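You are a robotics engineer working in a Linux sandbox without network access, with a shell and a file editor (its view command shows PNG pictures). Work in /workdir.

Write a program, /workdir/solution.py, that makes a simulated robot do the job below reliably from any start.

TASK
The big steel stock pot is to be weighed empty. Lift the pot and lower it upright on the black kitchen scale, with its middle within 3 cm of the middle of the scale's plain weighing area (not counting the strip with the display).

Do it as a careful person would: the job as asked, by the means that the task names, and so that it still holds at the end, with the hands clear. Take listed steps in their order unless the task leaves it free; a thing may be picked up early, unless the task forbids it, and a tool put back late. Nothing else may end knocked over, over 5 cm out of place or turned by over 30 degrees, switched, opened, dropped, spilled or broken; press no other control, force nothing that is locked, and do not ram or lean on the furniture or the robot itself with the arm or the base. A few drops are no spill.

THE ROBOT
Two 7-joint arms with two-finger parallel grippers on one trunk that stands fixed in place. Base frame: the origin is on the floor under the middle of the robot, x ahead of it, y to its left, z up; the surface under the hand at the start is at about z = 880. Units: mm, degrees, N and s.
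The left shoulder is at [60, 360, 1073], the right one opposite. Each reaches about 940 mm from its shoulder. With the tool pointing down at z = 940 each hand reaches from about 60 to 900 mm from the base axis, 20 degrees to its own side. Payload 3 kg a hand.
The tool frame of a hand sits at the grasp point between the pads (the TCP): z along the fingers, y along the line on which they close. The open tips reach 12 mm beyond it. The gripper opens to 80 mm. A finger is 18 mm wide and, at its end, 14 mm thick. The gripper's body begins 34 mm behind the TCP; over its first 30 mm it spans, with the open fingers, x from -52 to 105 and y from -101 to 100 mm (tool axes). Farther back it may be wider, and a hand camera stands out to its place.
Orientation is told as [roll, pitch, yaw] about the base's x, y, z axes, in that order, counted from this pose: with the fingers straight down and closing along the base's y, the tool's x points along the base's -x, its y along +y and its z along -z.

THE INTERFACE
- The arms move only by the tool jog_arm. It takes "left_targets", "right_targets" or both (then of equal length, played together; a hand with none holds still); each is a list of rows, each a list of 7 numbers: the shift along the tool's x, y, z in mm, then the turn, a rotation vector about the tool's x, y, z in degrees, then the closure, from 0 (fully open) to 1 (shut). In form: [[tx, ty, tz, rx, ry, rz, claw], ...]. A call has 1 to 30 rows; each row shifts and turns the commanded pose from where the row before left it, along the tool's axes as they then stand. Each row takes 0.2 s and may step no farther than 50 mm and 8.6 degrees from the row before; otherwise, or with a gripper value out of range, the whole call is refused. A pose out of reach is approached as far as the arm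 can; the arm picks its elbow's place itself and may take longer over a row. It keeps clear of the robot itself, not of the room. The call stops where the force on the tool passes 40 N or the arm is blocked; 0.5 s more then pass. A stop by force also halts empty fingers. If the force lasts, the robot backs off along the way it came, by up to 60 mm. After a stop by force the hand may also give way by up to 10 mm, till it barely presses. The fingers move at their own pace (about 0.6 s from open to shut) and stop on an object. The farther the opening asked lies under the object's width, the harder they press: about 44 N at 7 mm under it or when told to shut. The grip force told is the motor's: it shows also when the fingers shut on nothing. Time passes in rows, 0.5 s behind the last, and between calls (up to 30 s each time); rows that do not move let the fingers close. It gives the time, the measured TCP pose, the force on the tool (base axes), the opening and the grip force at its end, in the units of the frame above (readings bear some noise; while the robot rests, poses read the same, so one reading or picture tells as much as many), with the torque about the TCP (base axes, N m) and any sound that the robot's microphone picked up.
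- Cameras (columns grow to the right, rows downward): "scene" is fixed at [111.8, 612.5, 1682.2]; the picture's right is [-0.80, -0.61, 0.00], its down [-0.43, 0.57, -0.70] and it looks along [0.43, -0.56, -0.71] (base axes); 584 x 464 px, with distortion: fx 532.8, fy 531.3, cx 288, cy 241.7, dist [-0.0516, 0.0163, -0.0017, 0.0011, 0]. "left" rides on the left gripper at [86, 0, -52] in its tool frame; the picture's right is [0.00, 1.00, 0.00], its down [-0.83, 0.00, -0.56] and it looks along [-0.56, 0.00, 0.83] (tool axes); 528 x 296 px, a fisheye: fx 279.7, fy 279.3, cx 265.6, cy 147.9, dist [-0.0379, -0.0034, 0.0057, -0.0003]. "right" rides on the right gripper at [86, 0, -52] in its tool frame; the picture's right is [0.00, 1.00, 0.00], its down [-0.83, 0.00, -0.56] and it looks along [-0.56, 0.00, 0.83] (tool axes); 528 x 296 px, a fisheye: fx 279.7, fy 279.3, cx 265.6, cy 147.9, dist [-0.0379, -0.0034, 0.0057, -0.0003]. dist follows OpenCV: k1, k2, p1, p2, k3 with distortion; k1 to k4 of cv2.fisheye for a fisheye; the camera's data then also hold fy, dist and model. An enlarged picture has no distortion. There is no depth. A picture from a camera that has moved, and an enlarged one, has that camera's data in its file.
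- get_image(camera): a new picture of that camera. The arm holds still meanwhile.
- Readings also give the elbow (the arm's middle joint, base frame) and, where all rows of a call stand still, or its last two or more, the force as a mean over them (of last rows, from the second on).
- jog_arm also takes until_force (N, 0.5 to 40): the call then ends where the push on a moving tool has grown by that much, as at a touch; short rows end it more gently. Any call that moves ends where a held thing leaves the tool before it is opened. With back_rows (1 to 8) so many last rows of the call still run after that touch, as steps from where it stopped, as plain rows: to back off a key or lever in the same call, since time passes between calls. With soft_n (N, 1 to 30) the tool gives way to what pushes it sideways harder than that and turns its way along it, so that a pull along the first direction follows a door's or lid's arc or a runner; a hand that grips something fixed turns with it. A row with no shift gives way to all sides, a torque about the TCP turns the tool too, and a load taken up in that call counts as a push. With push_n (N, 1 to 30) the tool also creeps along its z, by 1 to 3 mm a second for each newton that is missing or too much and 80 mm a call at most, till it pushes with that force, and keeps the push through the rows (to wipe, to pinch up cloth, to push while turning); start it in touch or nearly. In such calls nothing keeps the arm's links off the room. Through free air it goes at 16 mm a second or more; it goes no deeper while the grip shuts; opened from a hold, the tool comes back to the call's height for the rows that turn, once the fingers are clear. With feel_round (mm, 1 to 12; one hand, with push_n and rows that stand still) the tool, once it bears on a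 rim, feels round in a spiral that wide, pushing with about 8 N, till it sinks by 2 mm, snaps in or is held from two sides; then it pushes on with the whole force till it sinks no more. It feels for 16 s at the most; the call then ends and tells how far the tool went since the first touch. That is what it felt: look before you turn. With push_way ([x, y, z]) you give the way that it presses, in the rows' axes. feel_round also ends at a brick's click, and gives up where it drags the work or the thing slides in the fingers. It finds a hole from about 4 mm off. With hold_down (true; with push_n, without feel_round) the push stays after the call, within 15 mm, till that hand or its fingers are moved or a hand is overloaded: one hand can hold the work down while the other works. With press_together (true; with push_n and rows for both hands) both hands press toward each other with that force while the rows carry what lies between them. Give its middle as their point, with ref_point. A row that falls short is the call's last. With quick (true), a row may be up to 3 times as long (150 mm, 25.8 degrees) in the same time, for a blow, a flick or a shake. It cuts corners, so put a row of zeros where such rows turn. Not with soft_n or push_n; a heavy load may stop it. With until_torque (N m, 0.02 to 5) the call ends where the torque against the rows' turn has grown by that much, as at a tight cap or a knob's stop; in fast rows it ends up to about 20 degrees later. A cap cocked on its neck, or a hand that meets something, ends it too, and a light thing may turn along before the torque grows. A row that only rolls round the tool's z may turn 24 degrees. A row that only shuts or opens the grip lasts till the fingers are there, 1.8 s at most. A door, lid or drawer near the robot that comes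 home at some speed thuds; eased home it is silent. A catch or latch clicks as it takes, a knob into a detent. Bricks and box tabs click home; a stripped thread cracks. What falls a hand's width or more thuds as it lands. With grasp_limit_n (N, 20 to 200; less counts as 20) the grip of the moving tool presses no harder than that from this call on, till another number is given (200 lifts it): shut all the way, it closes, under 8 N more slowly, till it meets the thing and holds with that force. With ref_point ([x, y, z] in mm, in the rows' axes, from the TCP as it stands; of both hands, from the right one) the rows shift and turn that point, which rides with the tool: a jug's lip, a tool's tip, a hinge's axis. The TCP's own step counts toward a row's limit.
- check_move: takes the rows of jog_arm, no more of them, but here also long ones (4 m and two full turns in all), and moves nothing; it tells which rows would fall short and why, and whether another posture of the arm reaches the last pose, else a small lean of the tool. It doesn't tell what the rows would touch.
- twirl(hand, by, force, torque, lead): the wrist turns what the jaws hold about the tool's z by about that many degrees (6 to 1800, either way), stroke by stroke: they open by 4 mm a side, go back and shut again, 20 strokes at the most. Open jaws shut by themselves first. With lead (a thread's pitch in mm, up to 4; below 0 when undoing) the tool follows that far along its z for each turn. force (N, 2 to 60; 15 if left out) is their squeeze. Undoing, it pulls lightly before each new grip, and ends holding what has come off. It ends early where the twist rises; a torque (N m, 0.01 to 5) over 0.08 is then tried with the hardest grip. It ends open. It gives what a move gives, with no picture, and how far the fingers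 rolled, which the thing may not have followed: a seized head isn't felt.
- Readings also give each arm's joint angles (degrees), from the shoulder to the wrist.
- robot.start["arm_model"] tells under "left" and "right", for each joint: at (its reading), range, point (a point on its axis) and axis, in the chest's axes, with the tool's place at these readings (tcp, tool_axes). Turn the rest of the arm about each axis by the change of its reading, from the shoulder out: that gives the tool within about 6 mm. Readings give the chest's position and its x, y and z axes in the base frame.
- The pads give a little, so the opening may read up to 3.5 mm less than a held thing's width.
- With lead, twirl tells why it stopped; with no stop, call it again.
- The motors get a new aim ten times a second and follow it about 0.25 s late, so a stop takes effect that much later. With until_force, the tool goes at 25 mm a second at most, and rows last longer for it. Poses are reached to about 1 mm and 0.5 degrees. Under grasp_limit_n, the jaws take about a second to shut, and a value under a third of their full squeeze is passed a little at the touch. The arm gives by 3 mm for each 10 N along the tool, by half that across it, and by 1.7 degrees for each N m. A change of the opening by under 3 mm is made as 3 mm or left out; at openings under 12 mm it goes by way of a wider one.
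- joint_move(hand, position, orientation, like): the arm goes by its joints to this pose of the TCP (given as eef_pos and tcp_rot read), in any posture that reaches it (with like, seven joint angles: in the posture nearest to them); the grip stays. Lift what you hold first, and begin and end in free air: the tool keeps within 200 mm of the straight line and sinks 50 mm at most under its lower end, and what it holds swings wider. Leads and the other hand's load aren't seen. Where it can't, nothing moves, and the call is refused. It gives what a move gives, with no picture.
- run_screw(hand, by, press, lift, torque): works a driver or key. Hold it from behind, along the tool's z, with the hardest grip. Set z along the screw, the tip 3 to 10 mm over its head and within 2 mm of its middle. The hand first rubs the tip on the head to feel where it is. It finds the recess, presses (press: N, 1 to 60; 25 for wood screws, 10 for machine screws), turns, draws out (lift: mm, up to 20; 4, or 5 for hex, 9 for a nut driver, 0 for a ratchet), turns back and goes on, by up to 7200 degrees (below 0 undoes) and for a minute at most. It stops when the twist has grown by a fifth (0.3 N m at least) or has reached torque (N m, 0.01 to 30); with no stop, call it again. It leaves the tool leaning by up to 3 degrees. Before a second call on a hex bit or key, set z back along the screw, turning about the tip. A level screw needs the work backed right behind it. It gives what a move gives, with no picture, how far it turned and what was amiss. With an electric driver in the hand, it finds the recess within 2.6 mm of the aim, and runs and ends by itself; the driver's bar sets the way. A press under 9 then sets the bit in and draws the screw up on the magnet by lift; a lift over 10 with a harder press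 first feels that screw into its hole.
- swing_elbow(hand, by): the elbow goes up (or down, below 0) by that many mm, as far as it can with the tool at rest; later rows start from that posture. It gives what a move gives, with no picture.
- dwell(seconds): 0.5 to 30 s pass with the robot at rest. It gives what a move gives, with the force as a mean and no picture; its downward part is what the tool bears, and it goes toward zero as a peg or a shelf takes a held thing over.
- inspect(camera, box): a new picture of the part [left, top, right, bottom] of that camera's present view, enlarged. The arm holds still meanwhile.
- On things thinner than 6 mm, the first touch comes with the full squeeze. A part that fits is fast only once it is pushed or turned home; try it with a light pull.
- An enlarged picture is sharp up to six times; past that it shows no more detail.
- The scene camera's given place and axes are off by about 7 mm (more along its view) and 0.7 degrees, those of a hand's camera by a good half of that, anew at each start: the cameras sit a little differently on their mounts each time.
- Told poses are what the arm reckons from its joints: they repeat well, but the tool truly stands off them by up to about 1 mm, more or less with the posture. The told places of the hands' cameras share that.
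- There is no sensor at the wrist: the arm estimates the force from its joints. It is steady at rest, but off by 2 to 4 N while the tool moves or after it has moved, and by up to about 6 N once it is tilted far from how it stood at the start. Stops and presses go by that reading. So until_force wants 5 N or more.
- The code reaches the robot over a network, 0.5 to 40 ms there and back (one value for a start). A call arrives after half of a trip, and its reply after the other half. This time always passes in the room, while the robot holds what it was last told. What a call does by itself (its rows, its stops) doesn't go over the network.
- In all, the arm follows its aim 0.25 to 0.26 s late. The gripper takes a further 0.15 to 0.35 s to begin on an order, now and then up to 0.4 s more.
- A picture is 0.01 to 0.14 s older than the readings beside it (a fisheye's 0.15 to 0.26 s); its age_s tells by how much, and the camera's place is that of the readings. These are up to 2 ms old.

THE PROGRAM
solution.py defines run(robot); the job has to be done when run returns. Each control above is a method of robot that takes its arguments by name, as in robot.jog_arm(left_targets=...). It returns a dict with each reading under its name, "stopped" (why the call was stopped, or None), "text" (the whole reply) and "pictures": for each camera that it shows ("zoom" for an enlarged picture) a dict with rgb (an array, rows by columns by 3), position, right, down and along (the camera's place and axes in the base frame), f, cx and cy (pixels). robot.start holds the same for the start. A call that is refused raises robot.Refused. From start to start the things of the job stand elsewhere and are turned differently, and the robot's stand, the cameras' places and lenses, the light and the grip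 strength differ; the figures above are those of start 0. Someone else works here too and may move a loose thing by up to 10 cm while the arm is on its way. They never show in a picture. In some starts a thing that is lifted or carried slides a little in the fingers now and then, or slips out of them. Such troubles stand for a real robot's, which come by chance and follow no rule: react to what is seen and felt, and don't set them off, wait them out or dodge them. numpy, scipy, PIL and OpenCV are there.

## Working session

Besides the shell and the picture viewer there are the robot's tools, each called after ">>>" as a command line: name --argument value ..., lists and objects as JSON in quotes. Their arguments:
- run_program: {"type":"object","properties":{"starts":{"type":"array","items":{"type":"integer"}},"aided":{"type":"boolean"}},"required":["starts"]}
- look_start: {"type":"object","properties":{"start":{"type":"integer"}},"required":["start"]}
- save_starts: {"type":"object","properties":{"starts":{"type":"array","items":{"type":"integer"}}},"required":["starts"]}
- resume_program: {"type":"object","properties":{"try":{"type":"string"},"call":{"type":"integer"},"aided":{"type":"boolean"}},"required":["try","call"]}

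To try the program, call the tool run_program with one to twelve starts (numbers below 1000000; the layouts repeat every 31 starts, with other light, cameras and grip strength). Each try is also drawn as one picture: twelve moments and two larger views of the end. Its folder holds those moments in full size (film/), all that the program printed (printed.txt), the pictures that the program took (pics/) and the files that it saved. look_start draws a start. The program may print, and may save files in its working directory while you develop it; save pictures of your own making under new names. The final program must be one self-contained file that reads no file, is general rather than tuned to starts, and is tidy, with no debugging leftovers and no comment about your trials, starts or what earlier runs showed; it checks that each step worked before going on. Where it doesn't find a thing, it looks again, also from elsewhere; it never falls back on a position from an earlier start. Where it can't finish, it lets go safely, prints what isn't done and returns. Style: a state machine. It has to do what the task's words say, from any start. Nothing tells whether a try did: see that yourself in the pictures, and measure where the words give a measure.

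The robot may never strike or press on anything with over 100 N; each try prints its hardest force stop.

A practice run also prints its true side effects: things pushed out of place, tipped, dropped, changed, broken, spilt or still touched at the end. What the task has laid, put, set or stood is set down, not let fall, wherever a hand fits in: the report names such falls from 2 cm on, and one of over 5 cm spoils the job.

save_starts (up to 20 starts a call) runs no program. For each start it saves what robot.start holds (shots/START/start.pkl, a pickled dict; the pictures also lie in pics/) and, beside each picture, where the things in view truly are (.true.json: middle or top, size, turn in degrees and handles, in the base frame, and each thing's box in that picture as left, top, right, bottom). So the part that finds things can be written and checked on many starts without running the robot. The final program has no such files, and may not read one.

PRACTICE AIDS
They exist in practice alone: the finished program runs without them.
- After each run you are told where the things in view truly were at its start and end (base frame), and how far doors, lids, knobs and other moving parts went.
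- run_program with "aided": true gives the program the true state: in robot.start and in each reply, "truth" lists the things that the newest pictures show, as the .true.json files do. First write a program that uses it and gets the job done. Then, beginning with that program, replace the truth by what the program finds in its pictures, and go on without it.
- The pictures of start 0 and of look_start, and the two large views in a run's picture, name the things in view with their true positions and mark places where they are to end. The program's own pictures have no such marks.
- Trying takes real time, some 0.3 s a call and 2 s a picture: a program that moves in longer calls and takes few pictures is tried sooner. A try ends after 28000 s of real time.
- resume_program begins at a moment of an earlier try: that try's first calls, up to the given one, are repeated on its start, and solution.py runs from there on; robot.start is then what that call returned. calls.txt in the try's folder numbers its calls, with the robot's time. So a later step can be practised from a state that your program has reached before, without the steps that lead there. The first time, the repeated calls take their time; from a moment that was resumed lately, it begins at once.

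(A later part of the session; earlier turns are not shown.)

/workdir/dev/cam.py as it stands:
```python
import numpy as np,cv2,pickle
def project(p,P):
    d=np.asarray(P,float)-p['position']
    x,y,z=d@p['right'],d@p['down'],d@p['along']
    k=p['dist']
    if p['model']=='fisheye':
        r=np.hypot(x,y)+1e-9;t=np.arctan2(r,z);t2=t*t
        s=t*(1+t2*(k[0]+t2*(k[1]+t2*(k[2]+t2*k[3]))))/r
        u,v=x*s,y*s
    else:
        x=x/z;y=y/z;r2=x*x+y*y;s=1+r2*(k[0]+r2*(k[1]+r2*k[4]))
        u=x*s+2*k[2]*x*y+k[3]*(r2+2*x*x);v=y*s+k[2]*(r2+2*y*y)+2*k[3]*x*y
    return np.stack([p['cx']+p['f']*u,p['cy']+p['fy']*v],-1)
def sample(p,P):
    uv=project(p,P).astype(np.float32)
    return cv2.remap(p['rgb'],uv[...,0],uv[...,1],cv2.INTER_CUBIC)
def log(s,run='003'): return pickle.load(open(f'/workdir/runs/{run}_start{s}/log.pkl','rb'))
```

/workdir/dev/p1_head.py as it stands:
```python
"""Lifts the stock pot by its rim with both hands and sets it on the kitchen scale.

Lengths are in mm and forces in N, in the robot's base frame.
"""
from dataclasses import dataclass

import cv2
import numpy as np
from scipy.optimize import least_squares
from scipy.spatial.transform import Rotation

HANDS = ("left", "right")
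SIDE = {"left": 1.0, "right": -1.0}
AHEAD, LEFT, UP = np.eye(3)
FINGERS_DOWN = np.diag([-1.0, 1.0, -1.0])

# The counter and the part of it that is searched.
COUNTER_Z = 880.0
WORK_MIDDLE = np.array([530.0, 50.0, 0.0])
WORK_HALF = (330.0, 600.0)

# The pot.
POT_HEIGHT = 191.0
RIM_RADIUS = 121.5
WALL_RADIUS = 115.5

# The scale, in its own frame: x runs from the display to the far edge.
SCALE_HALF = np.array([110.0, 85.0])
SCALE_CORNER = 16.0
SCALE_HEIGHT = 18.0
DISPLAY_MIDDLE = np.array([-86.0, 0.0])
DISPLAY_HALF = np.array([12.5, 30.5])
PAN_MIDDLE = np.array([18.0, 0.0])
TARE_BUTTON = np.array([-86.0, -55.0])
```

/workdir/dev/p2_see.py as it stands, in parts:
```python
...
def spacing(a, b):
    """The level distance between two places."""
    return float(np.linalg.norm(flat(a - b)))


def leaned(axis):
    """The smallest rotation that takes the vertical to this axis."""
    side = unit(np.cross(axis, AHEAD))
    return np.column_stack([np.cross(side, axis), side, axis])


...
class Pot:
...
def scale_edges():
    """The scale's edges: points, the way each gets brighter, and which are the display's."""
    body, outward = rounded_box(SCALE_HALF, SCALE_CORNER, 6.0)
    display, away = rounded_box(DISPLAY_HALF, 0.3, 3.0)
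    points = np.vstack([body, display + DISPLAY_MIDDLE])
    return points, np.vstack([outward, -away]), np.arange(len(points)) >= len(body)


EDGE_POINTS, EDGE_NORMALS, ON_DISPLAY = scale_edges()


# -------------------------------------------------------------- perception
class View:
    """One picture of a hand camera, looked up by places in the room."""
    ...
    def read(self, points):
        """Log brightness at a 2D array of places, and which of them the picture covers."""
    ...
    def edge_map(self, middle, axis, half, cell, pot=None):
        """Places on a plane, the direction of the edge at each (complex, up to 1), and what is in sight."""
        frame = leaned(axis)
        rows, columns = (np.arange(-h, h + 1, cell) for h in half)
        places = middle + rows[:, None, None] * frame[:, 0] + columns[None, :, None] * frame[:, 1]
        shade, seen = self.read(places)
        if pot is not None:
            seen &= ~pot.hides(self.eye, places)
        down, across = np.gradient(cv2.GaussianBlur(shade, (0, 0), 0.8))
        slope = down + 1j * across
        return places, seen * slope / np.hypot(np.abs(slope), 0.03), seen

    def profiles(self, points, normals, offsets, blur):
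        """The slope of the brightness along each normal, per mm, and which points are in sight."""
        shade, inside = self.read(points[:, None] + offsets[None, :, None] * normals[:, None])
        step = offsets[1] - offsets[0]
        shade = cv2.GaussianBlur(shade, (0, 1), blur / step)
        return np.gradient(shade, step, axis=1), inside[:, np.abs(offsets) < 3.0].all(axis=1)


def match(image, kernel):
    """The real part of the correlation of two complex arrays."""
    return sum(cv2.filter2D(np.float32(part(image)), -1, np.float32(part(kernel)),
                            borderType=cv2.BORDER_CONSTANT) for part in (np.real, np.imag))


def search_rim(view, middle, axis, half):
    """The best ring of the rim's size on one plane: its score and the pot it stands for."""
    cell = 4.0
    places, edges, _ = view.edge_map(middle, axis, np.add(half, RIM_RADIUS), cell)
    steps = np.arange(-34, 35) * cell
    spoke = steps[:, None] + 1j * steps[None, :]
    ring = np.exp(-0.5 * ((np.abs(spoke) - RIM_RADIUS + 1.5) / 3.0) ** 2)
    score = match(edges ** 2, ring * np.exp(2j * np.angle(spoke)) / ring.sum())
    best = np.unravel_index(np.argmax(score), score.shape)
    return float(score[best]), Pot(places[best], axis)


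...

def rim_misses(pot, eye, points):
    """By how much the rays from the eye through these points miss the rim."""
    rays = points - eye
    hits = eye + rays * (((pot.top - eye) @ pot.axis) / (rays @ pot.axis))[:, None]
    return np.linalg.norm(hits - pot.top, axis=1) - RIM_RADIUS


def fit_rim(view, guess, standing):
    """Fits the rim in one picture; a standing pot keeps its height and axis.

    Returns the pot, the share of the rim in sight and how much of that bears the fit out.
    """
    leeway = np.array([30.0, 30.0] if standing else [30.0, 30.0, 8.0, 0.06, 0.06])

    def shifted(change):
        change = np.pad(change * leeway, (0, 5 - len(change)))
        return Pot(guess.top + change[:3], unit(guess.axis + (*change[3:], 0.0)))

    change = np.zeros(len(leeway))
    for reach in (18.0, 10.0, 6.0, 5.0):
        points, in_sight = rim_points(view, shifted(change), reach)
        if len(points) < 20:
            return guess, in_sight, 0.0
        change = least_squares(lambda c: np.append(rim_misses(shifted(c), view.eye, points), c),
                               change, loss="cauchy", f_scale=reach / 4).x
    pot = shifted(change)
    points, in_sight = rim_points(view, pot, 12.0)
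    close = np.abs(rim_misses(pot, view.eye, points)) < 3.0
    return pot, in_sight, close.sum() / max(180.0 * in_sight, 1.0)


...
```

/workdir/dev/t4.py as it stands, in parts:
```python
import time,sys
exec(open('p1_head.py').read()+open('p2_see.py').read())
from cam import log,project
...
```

View /workdir/dev/m1.png

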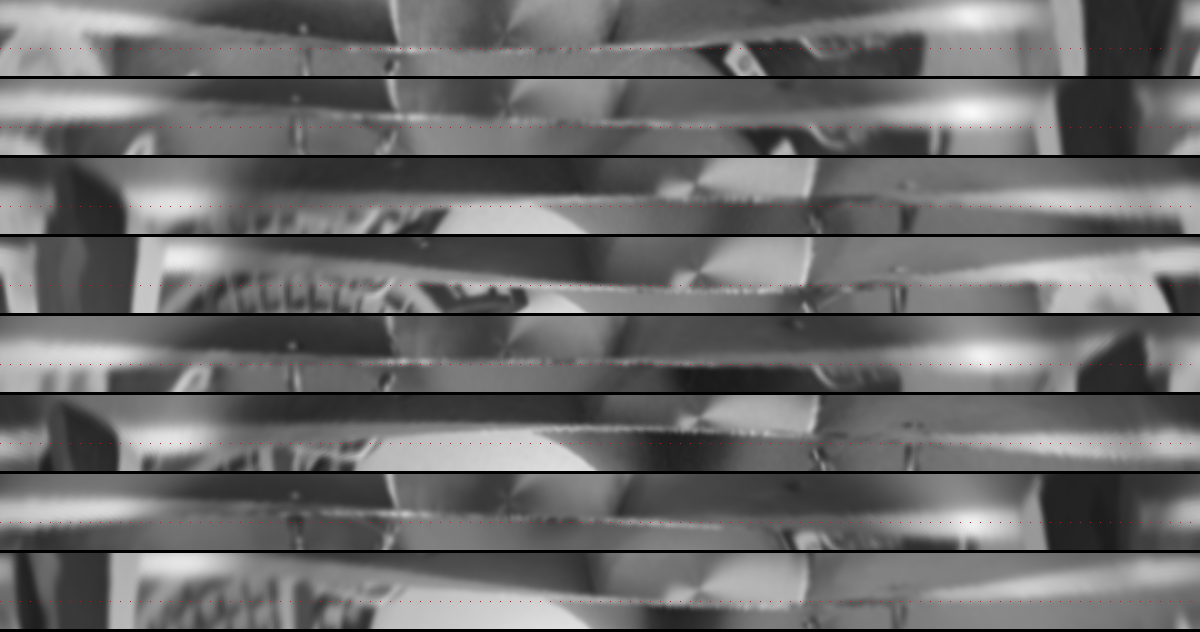

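```bash
cd /workdir/dev; python3 - <<'E'
s=open('p2_see.py').read()
a=s.index('def search_rim'); b=s.index('def rim_misses')
s=s[:a]+'''def search_rim(view, middle, axis, half, count):
    """The places on one plane where a ring of the rim's size fits best."""
    cell = 3.0
    places, edges, _ = view.edge_map(middle, axis, np.add(half, RIM_RADIUS), cell)
    steps = np.arange(-44, 45) * cell
    spoke = steps[:, None] + 1j * steps[None, :]
    ring = np.exp(-0.5 * ((np.abs(spoke) - RIM_RADIUS + 3.0) / 3.5) ** 2)
    score = match(edges ** 2, ring * np.exp(2j * np.angle(spoke)))
    guesses = []
    for _ in range(count):
        best = places[np.unravel_index(np.argmax(score), score.shape)]
        guesses.append(Pot(best, axis))
        score[np.linalg.norm(places - best, axis=-1) < 25.0] = -np.inf
    return guesses


def rim_points(view, pot, reach):
    """Where the picture shows the rim's outer edge near a guess, and the share of the rim in sight."""
    spokes = RIM_SPOKES @ leaned(pot.axis)[:, :2].T
    points = pot.top + RIM_RADIUS * spokes
    offsets = np.arange(-reach - 25.0, reach + 4.0, 0.5)
    slope, seen = view.profiles(points, spokes, offsets, 0.6)
    sight = points - view.eye
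    height = -(sight @ pot.axis)
    slant = (sight * spokes).sum(1) / height
    pixel = np.linalg.norm(sight, axis=1) * np.hypot(1.0, slant) / view.picture["f"]
    slope = np.tanh(cv2.blur(slope, (1, 3)) * pixel[:, None] / SAT)
    # The lip shows as a bright band, widest on the side away from the camera.
    band = np.maximum(B0 + B1 * slant, B2 * pixel)
    inner = np.array([np.interp(offsets - b, offsets, row) for b, row in zip(band, slope)])
    score = np.maximum(inner, -W1 * inner) + np.maximum(-slope, W2 * slope)
    score *= np.exp(-(offsets / reach) ** 4)
    found = seen & (score.max(axis=1) > 0.25)
    return (points + offsets[score.argmax(axis=1), None] * spokes)[found], seen.mean()


'''+s[b:]
s=s.replace('EDGE_POINTS, EDGE_NORMALS, ON_DISPLAY = scale_edges()\n','''EDGE_POINTS, EDGE_NORMALS, ON_DISPLAY = scale_edges()
RIM_SPOKES = np.array([[np.cos(a), np.sin(a)] for a in np.radians(np.arange(0.0, 360.0, 2.0))])
''').replace('max(180.0 * in_sight, 1.0)','max(len(RIM_SPOKES) * in_sight, 1.0)').replace('np.abs(slope), 0.03)','np.abs(slope), G0)')
open('p2_see.py','w').write(s)
E
cat > t2.py <<'E'
import time,sys
exec(open('p1_head.py').read()+open('p2_see.py').read())
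from cam import log
np.set_printoptions(precision=1,suppress=True,linewidth=200)
SAT,B0,B1,B2,W1,W2,G0=.1,3.5,8,2.5,.3,.3,.015
D={}
for tag in('look','over'):
  D[tag]=[(View(e['pics'][c]),np.array(e['truth']['stock pot']['centre'])+[0,0,95]) for s in [3,6,10,13,14,15,16,17,18,19] for e in log(s,'004') if e['tag']==tag for c in HANDS]
D['old']=[(View(e['pics'][c]),np.array(e['truth']['stock pot']['centre'])+[0,0,95]) for s in range(1,13) for e in log(s) if e['tag'] in('look','over') for c in HANDS]
for G0 in(.03,.015,.007):
  for tag in D:
    R=[]
    for v,C in D[tag]:
        g=search_rim(v,WORK_MIDDLE+C[2]*UP,UP,WORK_HALF,6); d=[spacing(x.top,C) for x in g]
        R.append(int(np.argmin(d)) if min(d)<20 else 9)
    print(G0,tag,np.bincount(R))
G0=.015
def ev(tag):
    A=[]
    for v,C in D[tag]:
        p,vis,sup=fit_rim(v,Pot(C+[3,-3,0],UP),True); q,vis2,sup2=fit_rim(v,p,False)
        A.append([*(p.top-C)[:2],sup*100,*(q.top-C),*np.degrees(q.axis[:2]),sup2*100])
    A=np.array(A); return f'{A.mean(0)} sd {A.std(0)} minsup {A[:,-1].min():.0f}'
base=dict(SAT=.1,B0=3.5,B1=8,B2=2.5,W1=.3,W2=.3)
for ch in [{},dict(SAT=.2),dict(SAT=.05),dict(B1=6),dict(B1=10),dict(B0=5),dict(B2=3.5),dict(W1=0,W2=0),dict(W1=.6,W2=.6),dict(W1=0,W2=.6)]:
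    globals().update(base);globals().update(ch);print(ch,'\n  ',ev('over'),'\n  ',ev('look'))
E
python3 t2.py
```

```text
0.03 look [20]
0.03 over [19  1]
0.03 old [48]
0.015 look [20]
0.015 over [19  1]
0.015 old [46  2]
0.007 look [19  1]
0.007 over [19  0  0  1]
0.007 old [46  2]
{} 
   [ 0.9 -1.9 74.1  2.  -1.2 -2.6 -0.6  0.1 89. ] sd [ 4.4  4.1 16.2  3.2  3.2  4.8  0.4  0.4  3.7] minsup 82 
   [-0.1 -4.1 78.7  1.8 -1.3 -4.1 -0.7 -0.4 93.1] sd [ 5.   5.3 16.7  3.9  3.7  4.7  0.4  0.5  5. ] minsup 84
{'SAT': 0.2} 
   [ 0.9 -2.2 71.1  2.2 -1.2 -2.7 -0.6  0.1 87.6] sd [ 4.6  4.3 16.2  3.3  3.2  4.8  0.3  0.5  3.8] minsup 81 
   [-0.3 -3.9 78.2  1.7 -1.4 -3.9 -0.6 -0.4 93.6] sd [ 5.2  5.  18.6  3.9  3.6  4.9  0.4  0.4  4.9] minsup 85
{'SAT': 0.05} 
   [ 0.5 -1.9 75.6  1.9 -1.1 -2.5 -0.6  0.1 88.5] sd [ 4.   4.  15.2  3.1  3.2  4.8  0.3  0.5  4. ] minsup 81 
   [-0.4 -3.1 82.2  1.8 -1.1 -3.9 -0.7 -0.4 92.7] sd [ 4.2  4.7 13.3  3.8  3.6  4.6  0.4  0.5  5.1] minsup 83
{'B1': 6} 
   [-0.2 -1.7 70.5  2.5 -1.2 -3.9 -0.6  0.2 89. ] sd [ 4.1  3.6 17.4  3.2  3.4  4.8  0.4  0.3  4. ] minsup 82 
   [-1.6 -4.3 76.7  2.2 -1.1 -5.2 -0.7 -0.2 93.8] sd [ 5.   4.7 19.2  3.9  3.7  4.6  0.4  0.5  4.8] minsup 84
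{'B1': 10} 
   [ 0.9 -1.4 71.1  1.6 -1.  -1.3 -0.7  0.  88.8] sd [ 4.1  3.7 12.7  3.2  3.1  4.8  0.4  0.6  4.6] minsup 81 
   [ 0.6 -3.3 78.3  1.5 -1.4 -2.8 -0.7 -0.6 93.4] sd [ 5.1  5.1 14.6  3.9  3.7  4.9  0.4  0.5  4.7] minsup 84
{'B0': 5} 
   [ 0.9 -1.6 74.4  1.  -1.  -0.7 -0.4  0.  89.2] sd [ 4.2  4.2 15.8  3.2  2.9  4.8  0.3  0.4  4.8] minsup 82 
   [ 0.2 -3.4 79.3  0.6 -1.7 -1.9 -0.4 -0.4 93.3] sd [ 5.1  5.1 15.6  4.   3.4  5.   0.4  0.5  4.8] minsup 84
{'B2': 3.5} 
   [ 0.6 -2.  72.4  1.7 -0.9 -2.6 -0.7  0.2 88.9] sd [ 4.6  4.3 15.7  3.2  3.1  4.9  0.3  0.4  4.2] minsup 79 
   [-0.9 -3.5 78.8  0.7 -2.  -3.5 -0.9 -0.3 93.5] sd [ 4.9  4.1 14.9  3.9  3.3  4.6  0.5  0.5  5.1] minsup 84
{'W1': 0, 'W2': 0} 
   [ 0.8 -1.7 72.2  2.1 -0.9 -2.7 -0.7  0.3 88.9] sd [ 4.5  4.3 15.6  3.2  3.2  4.9  0.3  0.4  4. ] minsup 81 
   [-0.9 -3.3 80.6  1.3 -1.2 -3.5 -0.7 -0.2 93.7] sd [ 4.9  4.2 14.8  3.9  3.4  4.9  0.4  0.5  5. ] minsup 84
{'W1': 0.6, 'W2': 0.6} 
   [ 0.9 -1.9 74.4  2.3 -1.3 -2.7 -0.6  0.  89.8] sd [ 4.3  4.2 15.7  3.3  3.1  4.8  0.4  0.5  3. ] minsup 84 
   [ 0.1 -4.1 78.2  2.4 -1.2 -4.5 -0.7 -0.5 92.4] sd [ 5.   5.3 17.1  3.9  3.9  4.6  0.4  0.5  5.6] minsup 83
{'W1': 0, 'W2': 0.6} 
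   [ 1.1 -1.8 73.1  2.4 -1.1 -2.7 -0.5  0.1 88.9] sd [ 4.4  4.1 15.9  3.4  3.3  4.7  0.4  0.4  3.5] minsup 81 
   [-0.  -4.2 77.6  2.3 -1.2 -4.5 -0.7 -0.5 92.6] sd [ 5.1  5.4 17.7  3.9  4.1  4.6  0.4  0.5  5.5] minsup 82
```

```bash
cd /workdir; ls -la . dev runs | head -120; cat dev/p1_head.py dev/p2_see.py
```

```text
.:
total 36
drwxr-xr-x  7 agent agent 4096 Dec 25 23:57 .
drwxr-xr-x 22 root  root  4096 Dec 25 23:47 ..
drwxr-xr-x  2 agent agent 4096 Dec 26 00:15 dev
drwxr-xr-x  2 agent agent 4096 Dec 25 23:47 pics
drwxr-xr-x 25 agent agent 4096 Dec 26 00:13 runs
drwxr-xr-x 22 agent agent 4096 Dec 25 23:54 shots
-rw-r--r--  1 agent agent 4506 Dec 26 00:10 solution.py
drwxr-xr-x  3 agent agent 4096 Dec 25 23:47 start0

dev:
total 1744
drwxr-xr-x 2 agent agent    4096 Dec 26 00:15 .
drwxr-xr-x 7 agent agent    4096 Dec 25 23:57 ..
-rw-r--r-- 1 agent agent     736 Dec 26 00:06 cam.py
-rw-r--r-- 1 agent agent    1903 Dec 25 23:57 lib0.py
-rw-r--r-- 1 agent agent    2090 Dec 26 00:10 lib1.py
-rw-r--r-- 1 agent agent  517599 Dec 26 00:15 m1.png
-rw-r--r-- 1 agent agent 1200119 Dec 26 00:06 m2.png
-rw-r--r-- 1 agent agent     625 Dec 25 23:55 mont.py
-rw-r--r-- 1 agent agent     947 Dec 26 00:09 p1_head.py
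-rw-r--r-- 1 agent agent   11553 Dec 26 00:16 p2_see.py
-rw-r--r-- 1 agent agent     593 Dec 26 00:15 sumlog.py
-rw-r--r-- 1 agent agent    1234 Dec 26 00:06 t1.py
-rw-r--r-- 1 agent agent    1423 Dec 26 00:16 t2.py
-rw-r--r-- 1 agent agent     979 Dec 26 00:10 t3.py
-rw-r--r-- 1 agent agent    1658 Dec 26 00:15 t4.py
-rw-r--r-- 1 agent agent     906 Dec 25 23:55 tab.py

runs:
total 100
drwxr-xr-x 25 agent agent 4096 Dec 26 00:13 .
drwxr-xr-x  7 agent agent 4096 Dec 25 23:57 ..
drwxr-xr-x  4 agent agent 4096 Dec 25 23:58 002_start0
drwxr-xr-x  4 agent agent 4096 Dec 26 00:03 003_start1
drwxr-xr-x  4 agent agent 4096 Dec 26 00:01 003_start10
drwxr-xr-x  4 agent agent 4096 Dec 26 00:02 003_start11
drwxr-xr-x  4 agent agent 4096 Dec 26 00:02 003_start12
drwxr-xr-x  4 agent agent 4096 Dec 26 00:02 003_start2
drwxr-xr-x  4 agent agent 4096 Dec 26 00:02 003_start3
drwxr-xr-x  4 agent agent 4096 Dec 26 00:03 003_start4
drwxr-xr-x  4 agent agent 4096 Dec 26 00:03 003_start5
drwxr-xr-x  4 agent agent 4096 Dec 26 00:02 003_start6
drwxr-xr-x  4 agent agent 4096 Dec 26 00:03 003_start7
drwxr-xr-x  4 agent agent 4096 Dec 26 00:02 003_start8
drwxr-xr-x  4 agent agent 4096 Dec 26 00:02 003_start9
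drwxr-xr-x  4 agent agent 4096 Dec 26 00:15 004_start10
drwxr-xr-x  4 agent agent 4096 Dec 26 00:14 004_start13
drwxr-xr-x  4 agent agent 4096 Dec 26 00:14 004_start14
drwxr-xr-x  4 agent agent 4096 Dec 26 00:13 004_start15
drwxr-xr-x  4 agent agent 4096 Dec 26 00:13 004_start16
drwxr-xr-x  4 agent agent 4096 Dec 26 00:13 004_start17
drwxr-xr-x  4 agent agent 4096 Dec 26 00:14 004_start18
drwxr-xr-x  4 agent agent 4096 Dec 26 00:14 004_start19
drwxr-xr-x  4 agent agent 4096 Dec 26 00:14 004_start3
drwxr-xr-x  4 agent agent 4096 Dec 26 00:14 004_start6
"""Lifts the stock pot by its rim with both hands and sets it on the kitchen scale.

Lengths are in mm and forces in N, in the robot's base frame.
"""
from dataclasses import dataclass

import cv2
import numpy as np
from scipy.optimize import least_squares
from scipy.spatial.transform import Rotation

HANDS = ("left", "right")
SIDE = {"left": 1.0, "right": -1.0}
AHEAD, LEFT, UP = np.eye(3)
FINGERS_DOWN = np.diag([-1.0, 1.0, -1.0])

# The counter and the part of it that is searched.
COUNTER_Z = 880.0
WORK_MIDDLE = np.array([530.0, 50.0, 0.0])
WORK_HALF = (330.0, 600.0)

# The pot.
POT_HEIGHT = 191.0
RIM_RADIUS = 121.5
WALL_RADIUS = 115.5

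# The scale, in its own frame: x runs from the display to the far edge.
SCALE_HALF = np.array([110.0, 85.0])
SCALE_CORNER = 16.0
SCALE_HEIGHT = 18.0
DISPLAY_MIDDLE = np.array([-86.0, 0.0])
DISPLAY_HALF = np.array([12.5, 30.5])
PAN_MIDDLE = np.array([18.0, 0.0])
TARE_BUTTON = np.array([-86.0, -55.0])


# ---------------------------------------------------------------- geometry

def unit(vector):
    return vector / np.linalg.norm(vector, axis=-1, keepdims=True)


def flat(vector):
    """The level part of a vector."""
    return vector * (1.0, 1.0, 0.0)


def spacing(a, b):
    """The level distance between two places."""
    return float(np.linalg.norm(flat(a - b)))


def leaned(axis):
    """The smallest rotation that takes the vertical to this axis."""
    side = unit(np.cross(axis, AHEAD))
    return np.column_stack([np.cross(side, axis), side, axis])


@dataclass
class Pot:
    top: np.ndarray   # middle of the rim
    axis: np.ndarray  # from the bottom to the rim

    @property
    def tilt(self):
        return float(np.degrees(np.arccos(min(1.0, self.axis[2]))))

    @property
    def foot(self):
        return self.top - POT_HEIGHT * self.axis

    def hides(self, eye, points):
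        """Which of these points lie behind the pot as seen from the eye."""
        frame = leaned(self.axis)
        start = (eye - self.top) @ frame
        ray = (points - eye) @ frame
        drop = np.minimum(ray[..., 2], -1e-6)
        enter = np.clip(-start[2] / drop, 0.0, 1.0)
        leave = np.clip((-POT_HEIGHT - start[2]) / drop, 0.0, 1.0)
        nearest = -(ray[..., :2] @ start[:2]) / ((ray[..., :2] ** 2).sum(-1) + 1e-6)
        passing = start[:2] + np.clip(nearest, enter, leave)[..., None] * ray[..., :2]
        return np.linalg.norm(passing, axis=-1) < RIM_RADIUS + 4.0


@dataclass
class Scale:
    top: np.ndarray  # middle of the whole top face
    yaw: float       # radians

    def way(self, local):
        c, s = np.cos(self.yaw), np.sin(self.yaw)
        return local @ np.array([[c, s, 0.0], [-s, c, 0.0]])

    def place(self, local):
        return self.top + self.way(local)

    def gap(self, point):
        """The level distance from the scale's body to a point."""
        local = self.way(np.eye(2)) @ (point - self.top)
        return float(np.linalg.norm(np.maximum(np.abs(local) - SCALE_HALF, 0.0)))


def rounded_box(half, corner, step):
    """Points and outward normals round a rectangle with rounded corners."""
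    inner = half - corner
    points, normals = [], []
    for sign in (1.0, -1.0):
        for k in (0, 1):
            normal, along = sign * np.eye(2)[k], np.eye(2)[1 - k]
            for t in np.arange(step / 2 - inner[1 - k], inner[1 - k], step):
                points.append(normal * half[k] + along * t)
                normals.append(normal)
    for angle in np.arange(0.0, 2 * np.pi, step / corner):
        normal = np.array([np.cos(angle + 0.1), np.sin(angle + 0.1)])
        points.append(np.sign(normal) * inner + corner * normal)
        normals.append(normal)
    return np.array(points), np.array(normals)


def scale_edges():
    """The scale's edges: points, the way each gets brighter, and which are the display's."""
    body, outward = rounded_box(SCALE_HALF, SCALE_CORNER, 6.0)
    display, away = rounded_box(DISPLAY_HALF, 0.3, 3.0)
    points = np.vstack([body, display + DISPLAY_MIDDLE])
    return points, np.vstack([outward, -away]), np.arange(len(points)) >= len(body)


EDGE_POINTS, EDGE_NORMALS, ON_DISPLAY = scale_edges()
RIM_SPOKES = np.array([[np.cos(a), np.sin(a)] for a in np.radians(np.arange(0.0, 360.0, 2.0))])


# -------------------------------------------------------------- perception

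class View:
    """One picture of a hand camera, looked up by places in the room."""

    def __init__(self, picture):
        self.picture = picture
        self.eye = np.asarray(picture["position"], float)
        self.axes = np.array([picture[name] for name in ("right", "down", "along")], float)
        grey = picture["rgb"].astype(np.float32).mean(axis=2)
        self.shade = cv2.GaussianBlur(np.log(grey + 20.0), (0, 0), 0.7)

    def read(self, points):
        """Log brightness at a 2D array of places, and which of them the picture covers."""
        lens = self.picture
        x, y, z = np.moveaxis((points - self.eye) @ self.axes.T, -1, 0)
        radius = np.hypot(x, y) + 1e-9
        angle = np.arctan2(radius, z)
        gain = angle * np.polyval([*lens["dist"][::-1], 1.0], angle ** 2) / radius
        u = (lens["cx"] + lens["f"] * gain * x).astype(np.float32)
        v = (lens["cy"] + lens["fy"] * gain * y).astype(np.float32)
        rows, columns = self.shade.shape
        inside = (z > 0) & (u > 2) & (u < columns - 3) & (v > 2) & (v < rows - 3)
        return cv2.remap(self.shade, u, v, cv2.INTER_LINEAR, borderMode=cv2.BORDER_REPLICATE), inside

    def edge_map(self, middle, axis, half, cell, pot=None):
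        """Places on a plane, the direction of the edge at each (complex, up to 1), and what is in sight."""
        frame = leaned(axis)
        rows, columns = (np.arange(-h, h + 1, cell) for h in half)
        places = middle + rows[:, None, None] * frame[:, 0] + columns[None, :, None] * frame[:, 1]
        shade, seen = self.read(places)
        if pot is not None:
            seen &= ~pot.hides(self.eye, places)
        down, across = np.gradient(cv2.GaussianBlur(shade, (0, 0), 0.8))
        slope = down + 1j * across
        return places, seen * slope / np.hypot(np.abs(slope), G0), seen

    def profiles(self, points, normals, offsets, blur):
        """The slope of the brightness along each normal, per mm, and which points are in sight."""
        shade, inside = self.read(points[:, None] + offsets[None, :, None] * normals[:, None])
        step = offsets[1] - offsets[0]
        shade = cv2.GaussianBlur(shade, (0, 1), blur / step)
        return np.gradient(shade, step, axis=1), inside[:, np.abs(offsets) < 3.0].all(axis=1)


def match(image, kernel):
    """The real part of the correlation of two complex arrays."""
    return sum(cv2.filter2D(np.float32(part(image)), -1, np.float32(part(kernel)),
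                            borderType=cv2.BORDER_CONSTANT) for part in (np.real, np.imag))


def search_rim(view, middle, axis, half, count):
    """The places on one plane where a ring of the rim's size fits best."""
    cell = 3.0
    places, edges, _ = view.edge_map(middle, axis, np.add(half, RIM_RADIUS), cell)
    steps = np.arange(-44, 45) * cell
    spoke = steps[:, None] + 1j * steps[None, :]
    ring = np.exp(-0.5 * ((np.abs(spoke) - RIM_RADIUS + 3.0) / 3.5) ** 2)
    score = match(edges ** 2, ring * np.exp(2j * np.angle(spoke)))
    guesses = []
    for _ in range(count):
        best = places[np.unravel_index(np.argmax(score), score.shape)]
        guesses.append(Pot(best, axis))
        score[np.linalg.norm(places - best, axis=-1) < 25.0] = -np.inf
    return guesses


def rim_points(view, pot, reach):
    """Where the picture shows the rim's outer edge near a guess, and the share of the rim in sight."""
    spokes = RIM_SPOKES @ leaned(pot.axis)[:, :2].T
    points = pot.top + RIM_RADIUS * spokes
    offsets = np.arange(-reach - 25.0, reach + 4.0, 0.5)
    slope, seen = view.profiles(points, spokes, offsets, 0.6)
    sight = points - view.eye
    height = -(sight @ pot.axis)
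    slant = (sight * spokes).sum(1) / height
    pixel = np.linalg.norm(sight, axis=1) * np.hypot(1.0, slant) / view.picture["f"]
    slope = np.tanh(cv2.blur(slope, (1, 3)) * pixel[:, None] / SAT)
    # The lip shows as a bright band, widest on the side away from the camera.
    band = np.maximum(B0 + B1 * slant, B2 * pixel)
    inner = np.array([np.interp(offsets - b, offsets, row) for b, row in zip(band, slope)])
    score = np.maximum(inner, -W1 * inner) + np.maximum(-slope, W2 * slope)
    score *= np.exp(-(offsets / reach) ** 4)
    found = seen & (score.max(axis=1) > 0.25)
    return (points + offsets[score.argmax(axis=1), None] * spokes)[found], seen.mean()


def rim_misses(pot, eye, points):
    """By how much the rays from the eye through these points miss the rim."""
    rays = points - eye
    hits = eye + rays * (((pot.top - eye) @ pot.axis) / (rays @ pot.axis))[:, None]
    return np.linalg.norm(hits - pot.top, axis=1) - RIM_RADIUS


def fit_rim(view, guess, standing):
    """Fits the rim in one picture; a standing pot keeps its height and axis.

    Returns the pot, the share of the rim in sight and how much of that bears the fit out.
    """
    leeway = np.array([30.0, 30.0] if standing else [30.0, 30.0, 8.0, 0.06, 0.06])

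    def shifted(change):
        change = np.pad(change * leeway, (0, 5 - len(change)))
        return Pot(guess.top + change[:3], unit(guess.axis + (*change[3:], 0.0)))

    change = np.zeros(len(leeway))
    for reach in (18.0, 10.0, 6.0, 5.0):
        points, in_sight = rim_points(view, shifted(change), reach)
        if len(points) < 20:
            return guess, in_sight, 0.0
        change = least_squares(lambda c: np.append(rim_misses(shifted(c), view.eye, points), c),
                               change, loss="cauchy", f_scale=reach / 4).x
    pot = shifted(change)
    points, in_sight = rim_points(view, pot, 12.0)
    close = np.abs(rim_misses(pot, view.eye, points)) < 3.0
    return pot, in_sight, close.sum() / max(len(RIM_SPOKES) * in_sight, 1.0)


def search_scale(view, middle, half, pot):
    """The place and turn at which the scale's edges fit the picture best."""
    cell, size = 4.0, 38
    places, edges, seen = view.edge_map(middle, UP, np.add(half, 140.0), cell, pot)
    best_score, best = -1.0, None
    for yaw in np.radians(np.arange(0.0, 360.0, 5.0)):
        turned = Scale(np.zeros(3), yaw)
        cells = np.round(turned.way(EDGE_POINTS)[:, :2] / cell).astype(int) + size
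        kernel = np.zeros((2 * size + 1, 2 * size + 1), complex)
        np.add.at(kernel, tuple(cells.T), turned.way(EDGE_NORMALS) @ (1.0, 1j, 0.0))
        count = cv2.filter2D(np.float32(seen), -1, np.float32(np.abs(kernel)), borderType=cv2.BORDER_CONSTANT)
        score = match(edges, kernel) / (count + 40.0)
        spot = np.unravel_index(np.argmax(score), score.shape)
        if score[spot] > best_score:
            best_score, best = score[spot], Scale(places[spot], yaw)
    return best


def fit_scale(view, guess, pot):
    """Fits the scale's outline and display in one picture.

    Returns the scale, the share of its edges in sight and how much of that bears the fit out.
    """
    scale = guess
    for reach in (14.0, 8.0, 5.0, 5.0):
        points, normals = scale.place(EDGE_POINTS), scale.way(EDGE_NORMALS)
        # Where a side faces the camera, the outline is that side's lower edge.
        facing = ~ON_DISPLAY & (((view.eye - points) * normals).sum(1) > 0)
        points = points - 0.7 * SCALE_HEIGHT * facing[:, None] * UP
        offsets = np.arange(-reach, reach + 0.1, 0.5)
        slope, seen = view.profiles(points, normals, offsets, 1.0)
        seen &= ~pot.hides(view.eye, points)
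        found = seen & (slope.max(axis=1) > 0.03)
        if found.sum() < 20:
            return scale, seen.mean(), 0.0
        miss = offsets[slope.argmax(axis=1)][found]
        lever = np.cross(points - scale.top, normals)[found, 2]
        effect = np.column_stack([normals[found, :2], lever / 100.0])
        change = least_squares(lambda c: np.append(effect @ c - miss, 0.1 * c),
                               np.zeros(3), loss="cauchy", f_scale=reach / 4).x
        scale = Scale(scale.top + (*change[:2], 0.0), scale.yaw + change[2] / 100.0)
    close = np.zeros(len(points), bool)
    close[found] = np.abs(effect @ change - miss) < 3.0
    support = min(close[part].sum() / max((seen & part).sum(), 12) for part in (ON_DISPLAY, ~ON_DISPLAY))
    return scale, seen.mean(), support
```

```bash
cd /workdir; cat dev/cam.py dev/t2.py dev/t3.py dev/lib1.py; echo ------; cat solution.py
```

```text
import numpy as np,cv2,pickle
def project(p,P):
    d=np.asarray(P,float)-p['position']
    x,y,z=d@p['right'],d@p['down'],d@p['along']
    k=p['dist']
    if p['model']=='fisheye':
        r=np.hypot(x,y)+1e-9;t=np.arctan2(r,z);t2=t*t
        s=t*(1+t2*(k[0]+t2*(k[1]+t2*(k[2]+t2*k[3]))))/r
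        u,v=x*s,y*s
    else:
        x=x/z;y=y/z;r2=x*x+y*y;s=1+r2*(k[0]+r2*(k[1]+r2*k[4]))
        u=x*s+2*k[2]*x*y+k[3]*(r2+2*x*x);v=y*s+k[2]*(r2+2*y*y)+2*k[3]*x*y
    return np.stack([p['cx']+p['f']*u,p['cy']+p['fy']*v],-1)
def sample(p,P):
    uv=project(p,P).astype(np.float32)
    return cv2.remap(p['rgb'],uv[...,0],uv[...,1],cv2.INTER_CUBIC)
def log(s,run='003'): return pickle.load(open(f'/workdir/runs/{run}_start{s}/log.pkl','rb'))
import time,sys
exec(open('p1_head.py').read()+open('p2_see.py').read())
from cam import log
np.set_printoptions(precision=1,suppress=True,linewidth=200)
SAT,B0,B1,B2,W1,W2,G0=.1,3.5,8,2.5,.3,.3,.015
D={}
for tag in('look','over'):
  D[tag]=[(View(e['pics'][c]),np.array(e['truth']['stock pot']['centre'])+[0,0,95]) for s in [3,6,10,13,14,15,16,17,18,19] for e in log(s,'004') if e['tag']==tag for c in HANDS]
D['old']=[(View(e['pics'][c]),np.array(e['truth']['stock pot']['centre'])+[0,0,95]) for s in range(1,13) for e in log(s) if e['tag'] in('look','over') for c in HANDS]
for G0 in(.03,.015,.007):
  for tag in D:
    R=[]
    for v,C in D[tag]:
        g=search_rim(v,WORK_MIDDLE+C[2]*UP,UP,WORK_HALF,6); d=[spacing(x.top,C) for x in g]
        R.append(int(np.argmin(d)) if min(d)<20 else 9)
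    print(G0,tag,np.bincount(R))
G0=.015
def ev(tag):
    A=[]
    for v,C in D[tag]:
        p,vis,sup=fit_rim(v,Pot(C+[3,-3,0],UP),True); q,vis2,sup2=fit_rim(v,p,False)
        A.append([*(p.top-C)[:2],sup*100,*(q.top-C),*np.degrees(q.axis[:2]),sup2*100])
    A=np.array(A); return f'{A.mean(0)} sd {A.std(0)} minsup {A[:,-1].min():.0f}'
base=dict(SAT=.1,B0=3.5,B1=8,B2=2.5,W1=.3,W2=.3)
for ch in [{},dict(SAT=.2),dict(SAT=.05),dict(B1=6),dict(B1=10),dict(B0=5),dict(B2=3.5),dict(W1=0,W2=0),dict(W1=.6,W2=.6),dict(W1=0,W2=.6)]:
    globals().update(base);globals().update(ch);print(ch,'\n  ',ev('over'),'\n  ',ev('look'))
import time,sys
exec(open('p1_head.py').read()+open('p2_see.py').read())
from cam import log,project
ims=[]
for s,tag,c in [(2,'look','right'),(6,'over','left'),(10,'look','right'),(4,'over','left')]:
    e=[e for e in log(s) if e['tag']==tag][-1]; C=np.array(e['truth']['stock pot']['centre'])+[0,0,95]
    pic=e['pics'][c]; v=View(pic)
    sc,g=search_rim(v,WORK_MIDDLE+C[2]*UP,UP,WORK_HALF)
    p,vis,sup=fit_rim(v,g,True); q,vis2,sup2=fit_rim(v,p,False)
    K=2; im=cv2.resize(pic['rgb'],None,fx=K,fy=K,interpolation=cv2.INTER_CUBIC)
    for u in project(pic,rim_points(v,q,12.)[0]): cv2.circle(im,tuple(((u+.5)*K).astype(int)),1,(0,255,0),-1)
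    th=np.radians(np.arange(0,360,4.))
    for u in project(pic,C+121.5*np.column_stack([np.cos(th),np.sin(th),0*th])): cv2.circle(im,tuple(((u+.5)*K).astype(int)),1,(255,0,0),-1)
    ims.append(im[:,:, ::-1])
cv2.imwrite('m1.png',np.vstack([np.hstack([ims[0][:,400:],ims[1][:,:800]]),np.hstack([ims[2][:,400:],ims[3][:,:800]])]))
import numpy as np, pickle
from scipy.spatial.transform import Rotation as Rot
R0=np.diag([-1.,1.,-1.])
def ori(rpy): return Rot.from_euler('xyz',rpy,degrees=True).as_matrix()@R0
class B:
    def __init__(s,robot):
        global OUT; OUT=open('log.txt','w')
        s.r=robot; s.last=robot.start; s.claw={'left':0.,'right':0.}; s.n=0
    def pose(s,h): return np.array(s.last[h+'_eef_pos'],float), ori(s.last[h+'_tcp_rot'])
    def show(s,tag):
        l=s.last
        print(file=OUT,end=""); print(tag,"t",l['time_s'],'stop',l['stopped'],file=OUT)
        for h in('left','right'):
            print('   ',h[0],l[h+'_eef_pos'],l[h+'_tcp_rot'],'F',l[h+'_contact_force'],'T',l[h+'_wrist_torque'],'w',l[h+'_width'],l[h+'_finger_force'],file=OUT,flush=True)
    def move(s,tag,goals,step=40,claw=None,n=None,**kw):
        plan={};N=1
        for h,(p,rpy) in goals.items():
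            p0,Rr=s.pose(h); d=np.array(p,float)-p0; rv=Rot.from_matrix(Rr.T@ori(rpy)).as_rotvec()
            plan[h]=(Rr,d,rv); N=max(N,int(np.ceil(np.linalg.norm(d)/step)),int(np.ceil(np.degrees(np.linalg.norm(rv))/7)))
        if n:N=n
        a={}
        for h,(Rr,d,rv) in plan.items():
            if claw is not None: s.claw[h]=claw
            a[h+'_targets']=[[*map(float,(Rr@Rot.from_rotvec(rv*i/N).as_matrix()).T@d/N),*map(float,np.degrees(rv)/N),s.claw[h]] for i in range(N)]+[[0]*6+[s.claw[h]]]*(2 if not kw else 0)
        s.last=s.r.jog_arm(**a,**kw); s.show(tag); return s.last
    def rel(s,tag,d,n,claw=None,hands=('left','right'),**kw):
        a={}
        for h in hands:
            if claw is not None: s.claw[h]=claw
            Rr=s.pose(h)[1]
            a[h+'_targets']=[[*map(float,Rr.T@np.array(d,float)/n),0,0,0,s.claw[h]]]*n+[[0]*6+[s.claw[h]]]*(2 if not kw and n>1 else 0)
        s.last=s.r.jog_arm(**a,**kw); s.show(tag); return s.last
    def pics(s,cams=('left','right','scene')):
        return {c:s.r.get_image(camera=c) for c in cams}
def thing(rep,name):
    t=rep['truth']
    if isinstance(t,dict): t=t.get('things',t)
    for x in t:
        if x['name']==name: return x
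------
import numpy as np, pickle
from scipy.spatial.transform import Rotation as Rot
R0=np.diag([-1.,1.,-1.])
def ori(rpy): return Rot.from_euler('xyz',rpy,degrees=True).as_matrix()@R0
class B:
    def __init__(s,robot):
        global OUT; OUT=open('log.txt','w')
        s.r=robot; s.last=robot.start; s.claw={'left':0.,'right':0.}; s.n=0
    def pose(s,h): return np.array(s.last[h+'_eef_pos'],float), ori(s.last[h+'_tcp_rot'])
    def show(s,tag):
        l=s.last
        print(file=OUT,end=""); print(tag,"t",l['time_s'],'stop',l['stopped'],file=OUT)
        for h in('left','right'):
            print('   ',h[0],l[h+'_eef_pos'],l[h+'_tcp_rot'],'F',l[h+'_contact_force'],'T',l[h+'_wrist_torque'],'w',l[h+'_width'],l[h+'_finger_force'],file=OUT,flush=True)
    def move(s,tag,goals,step=40,claw=None,n=None,**kw):
        plan={};N=1
        for h,(p,rpy) in goals.items():
            p0,Rr=s.pose(h); d=np.array(p,float)-p0; rv=Rot.from_matrix(Rr.T@ori(rpy)).as_rotvec()
            plan[h]=(Rr,d,rv); N=max(N,int(np.ceil(np.linalg.norm(d)/step)),int(np.ceil(np.degrees(np.linalg.norm(rv))/7)))
        if n:N=n
        a={}
        for h,(Rr,d,rv) in plan.items():
            if claw is not None: s.claw[h]=claw
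            a[h+'_targets']=[[*map(float,(Rr@Rot.from_rotvec(rv*i/N).as_matrix()).T@d/N),*map(float,np.degrees(rv)/N),s.claw[h]] for i in range(N)]+[[0]*6+[s.claw[h]]]*(2 if not kw else 0)
        s.last=s.r.jog_arm(**a,**kw); s.show(tag); return s.last
    def rel(s,tag,d,n,claw=None,hands=('left','right'),**kw):
        a={}
        for h in hands:
            if claw is not None: s.claw[h]=claw
            Rr=s.pose(h)[1]
            a[h+'_targets']=[[*map(float,Rr.T@np.array(d,float)/n),0,0,0,s.claw[h]]]*n+[[0]*6+[s.claw[h]]]*(2 if not kw and n>1 else 0)
        s.last=s.r.jog_arm(**a,**kw); s.show(tag); return s.last
    def pics(s,cams=('left','right','scene')):
        return {c:s.r.get_image(camera=c) for c in cams}
def thing(rep,name):
    t=rep['truth']
    if isinstance(t,dict): t=t.get('things',t)
    for x in t:
        if x['name']==name: return x
def run(robot):
    b=B(robot); log=[]; T={}
    def upd(r):
        for t in r.get('truth',[]): T[t['name']]=t
    def tr():
        upd(b.last); p=T['stock pot']; s=T['kitchen scale']
        print('      TRUE pot',p['centre'],p['yaw'],p['tilt'],'scale',s['centre'],s['yaw'],file=OUT,flush=True)
    def pics(tag,cams=('left','right')):
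        P={}
        for c in cams:
            r=robot.get_image(camera=c); upd(r); P[c]=r['pictures'][c]
        log.append(dict(tag=tag,pics=P,truth=dict(T),last={k:v for k,v in b.last.items() if k not in('pictures','truth')}))
        pickle.dump(log,open('log.pkl','wb')); tr()
    upd(robot.start)
    rng=np.random.default_rng(int(robot.start['left_eef_pos'][0]*10))
    pot=lambda:np.array(T['stock pot']['centre']); pan=lambda:np.array(T['kitchen scale pan']['top'])
    look={'left':([300,220,1340],[0,0,0]),'right':([300,-80,1340],[0,0,0])}
    b.move('look',look); pics('look')
    g=lambda z,dx=0,w=115.5:{'left':([pot()[0]+dx,pot()[1]+w,z],[0,0,0]),'right':([pot()[0]+dx,pot()[1]-w,z],[0,0,0])}
    b.move('over',g(1261,-140,125)); pics('over')
    b.move('pre',g(1110,-40),claw=0.45)
    b.move('hover',g(1103)); pics('hover')
    if np.abs(np.array(b.last['left_eef_pos'])-g(1103)['left'][0]).max()>4:
        b.move('hover',g(1103)); pics('hover')
    b.move('down',g(1063),step=10,until_force=8);tr()
    b.rel('narrow',[0,0,0],1,claw=1-14/80);tr()
    b.move('down',g(1047),step=5,until_force=8);tr()
    b.rel('shut',[0,0,0],1,claw=1);pics('shut')
    b.rel('up',[0,0,45],5); pics('lifted')
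    goal=pan()+[rng.uniform(-70,0),rng.uniform(100,190),0]
    for k in range(3,0,-1):
        d=(goal-pot())/k; d[2]=0
        r=b.rel('carry',d,5); pics('mid')
        if r['stopped'] or min(r['left_width'],r['right_width'])<2: break
    else:
        h=('left','right')[rng.integers(2)]
        b.rel('drop '+h,[0,0,0],1,claw=0.75,hands=(h,)); pics('dropped')
    keep=[h for h in('left','right') if 2<b.last[h+'_width']<12]
    if keep:
        for i in range(3):
            b.rel('lower',[0,0,-50],12,until_force=7,hands=keep);tr()
            if min(b.last[h+'_contact_force'][2] for h in keep)>0: break
    b.rel('open',[0,0,0],1,claw=0.7);tr()
    b.rel('away',[0,0,16],2);tr()
    b.rel('open',[0,0,0],1,claw=0.4);tr()
    b.rel('away',[0,0,50],3);tr()
    b.move('over',g(1275,-140,125),claw=0); pics('tilted')
    b.move('look',look); pics('tiltedlook')
```

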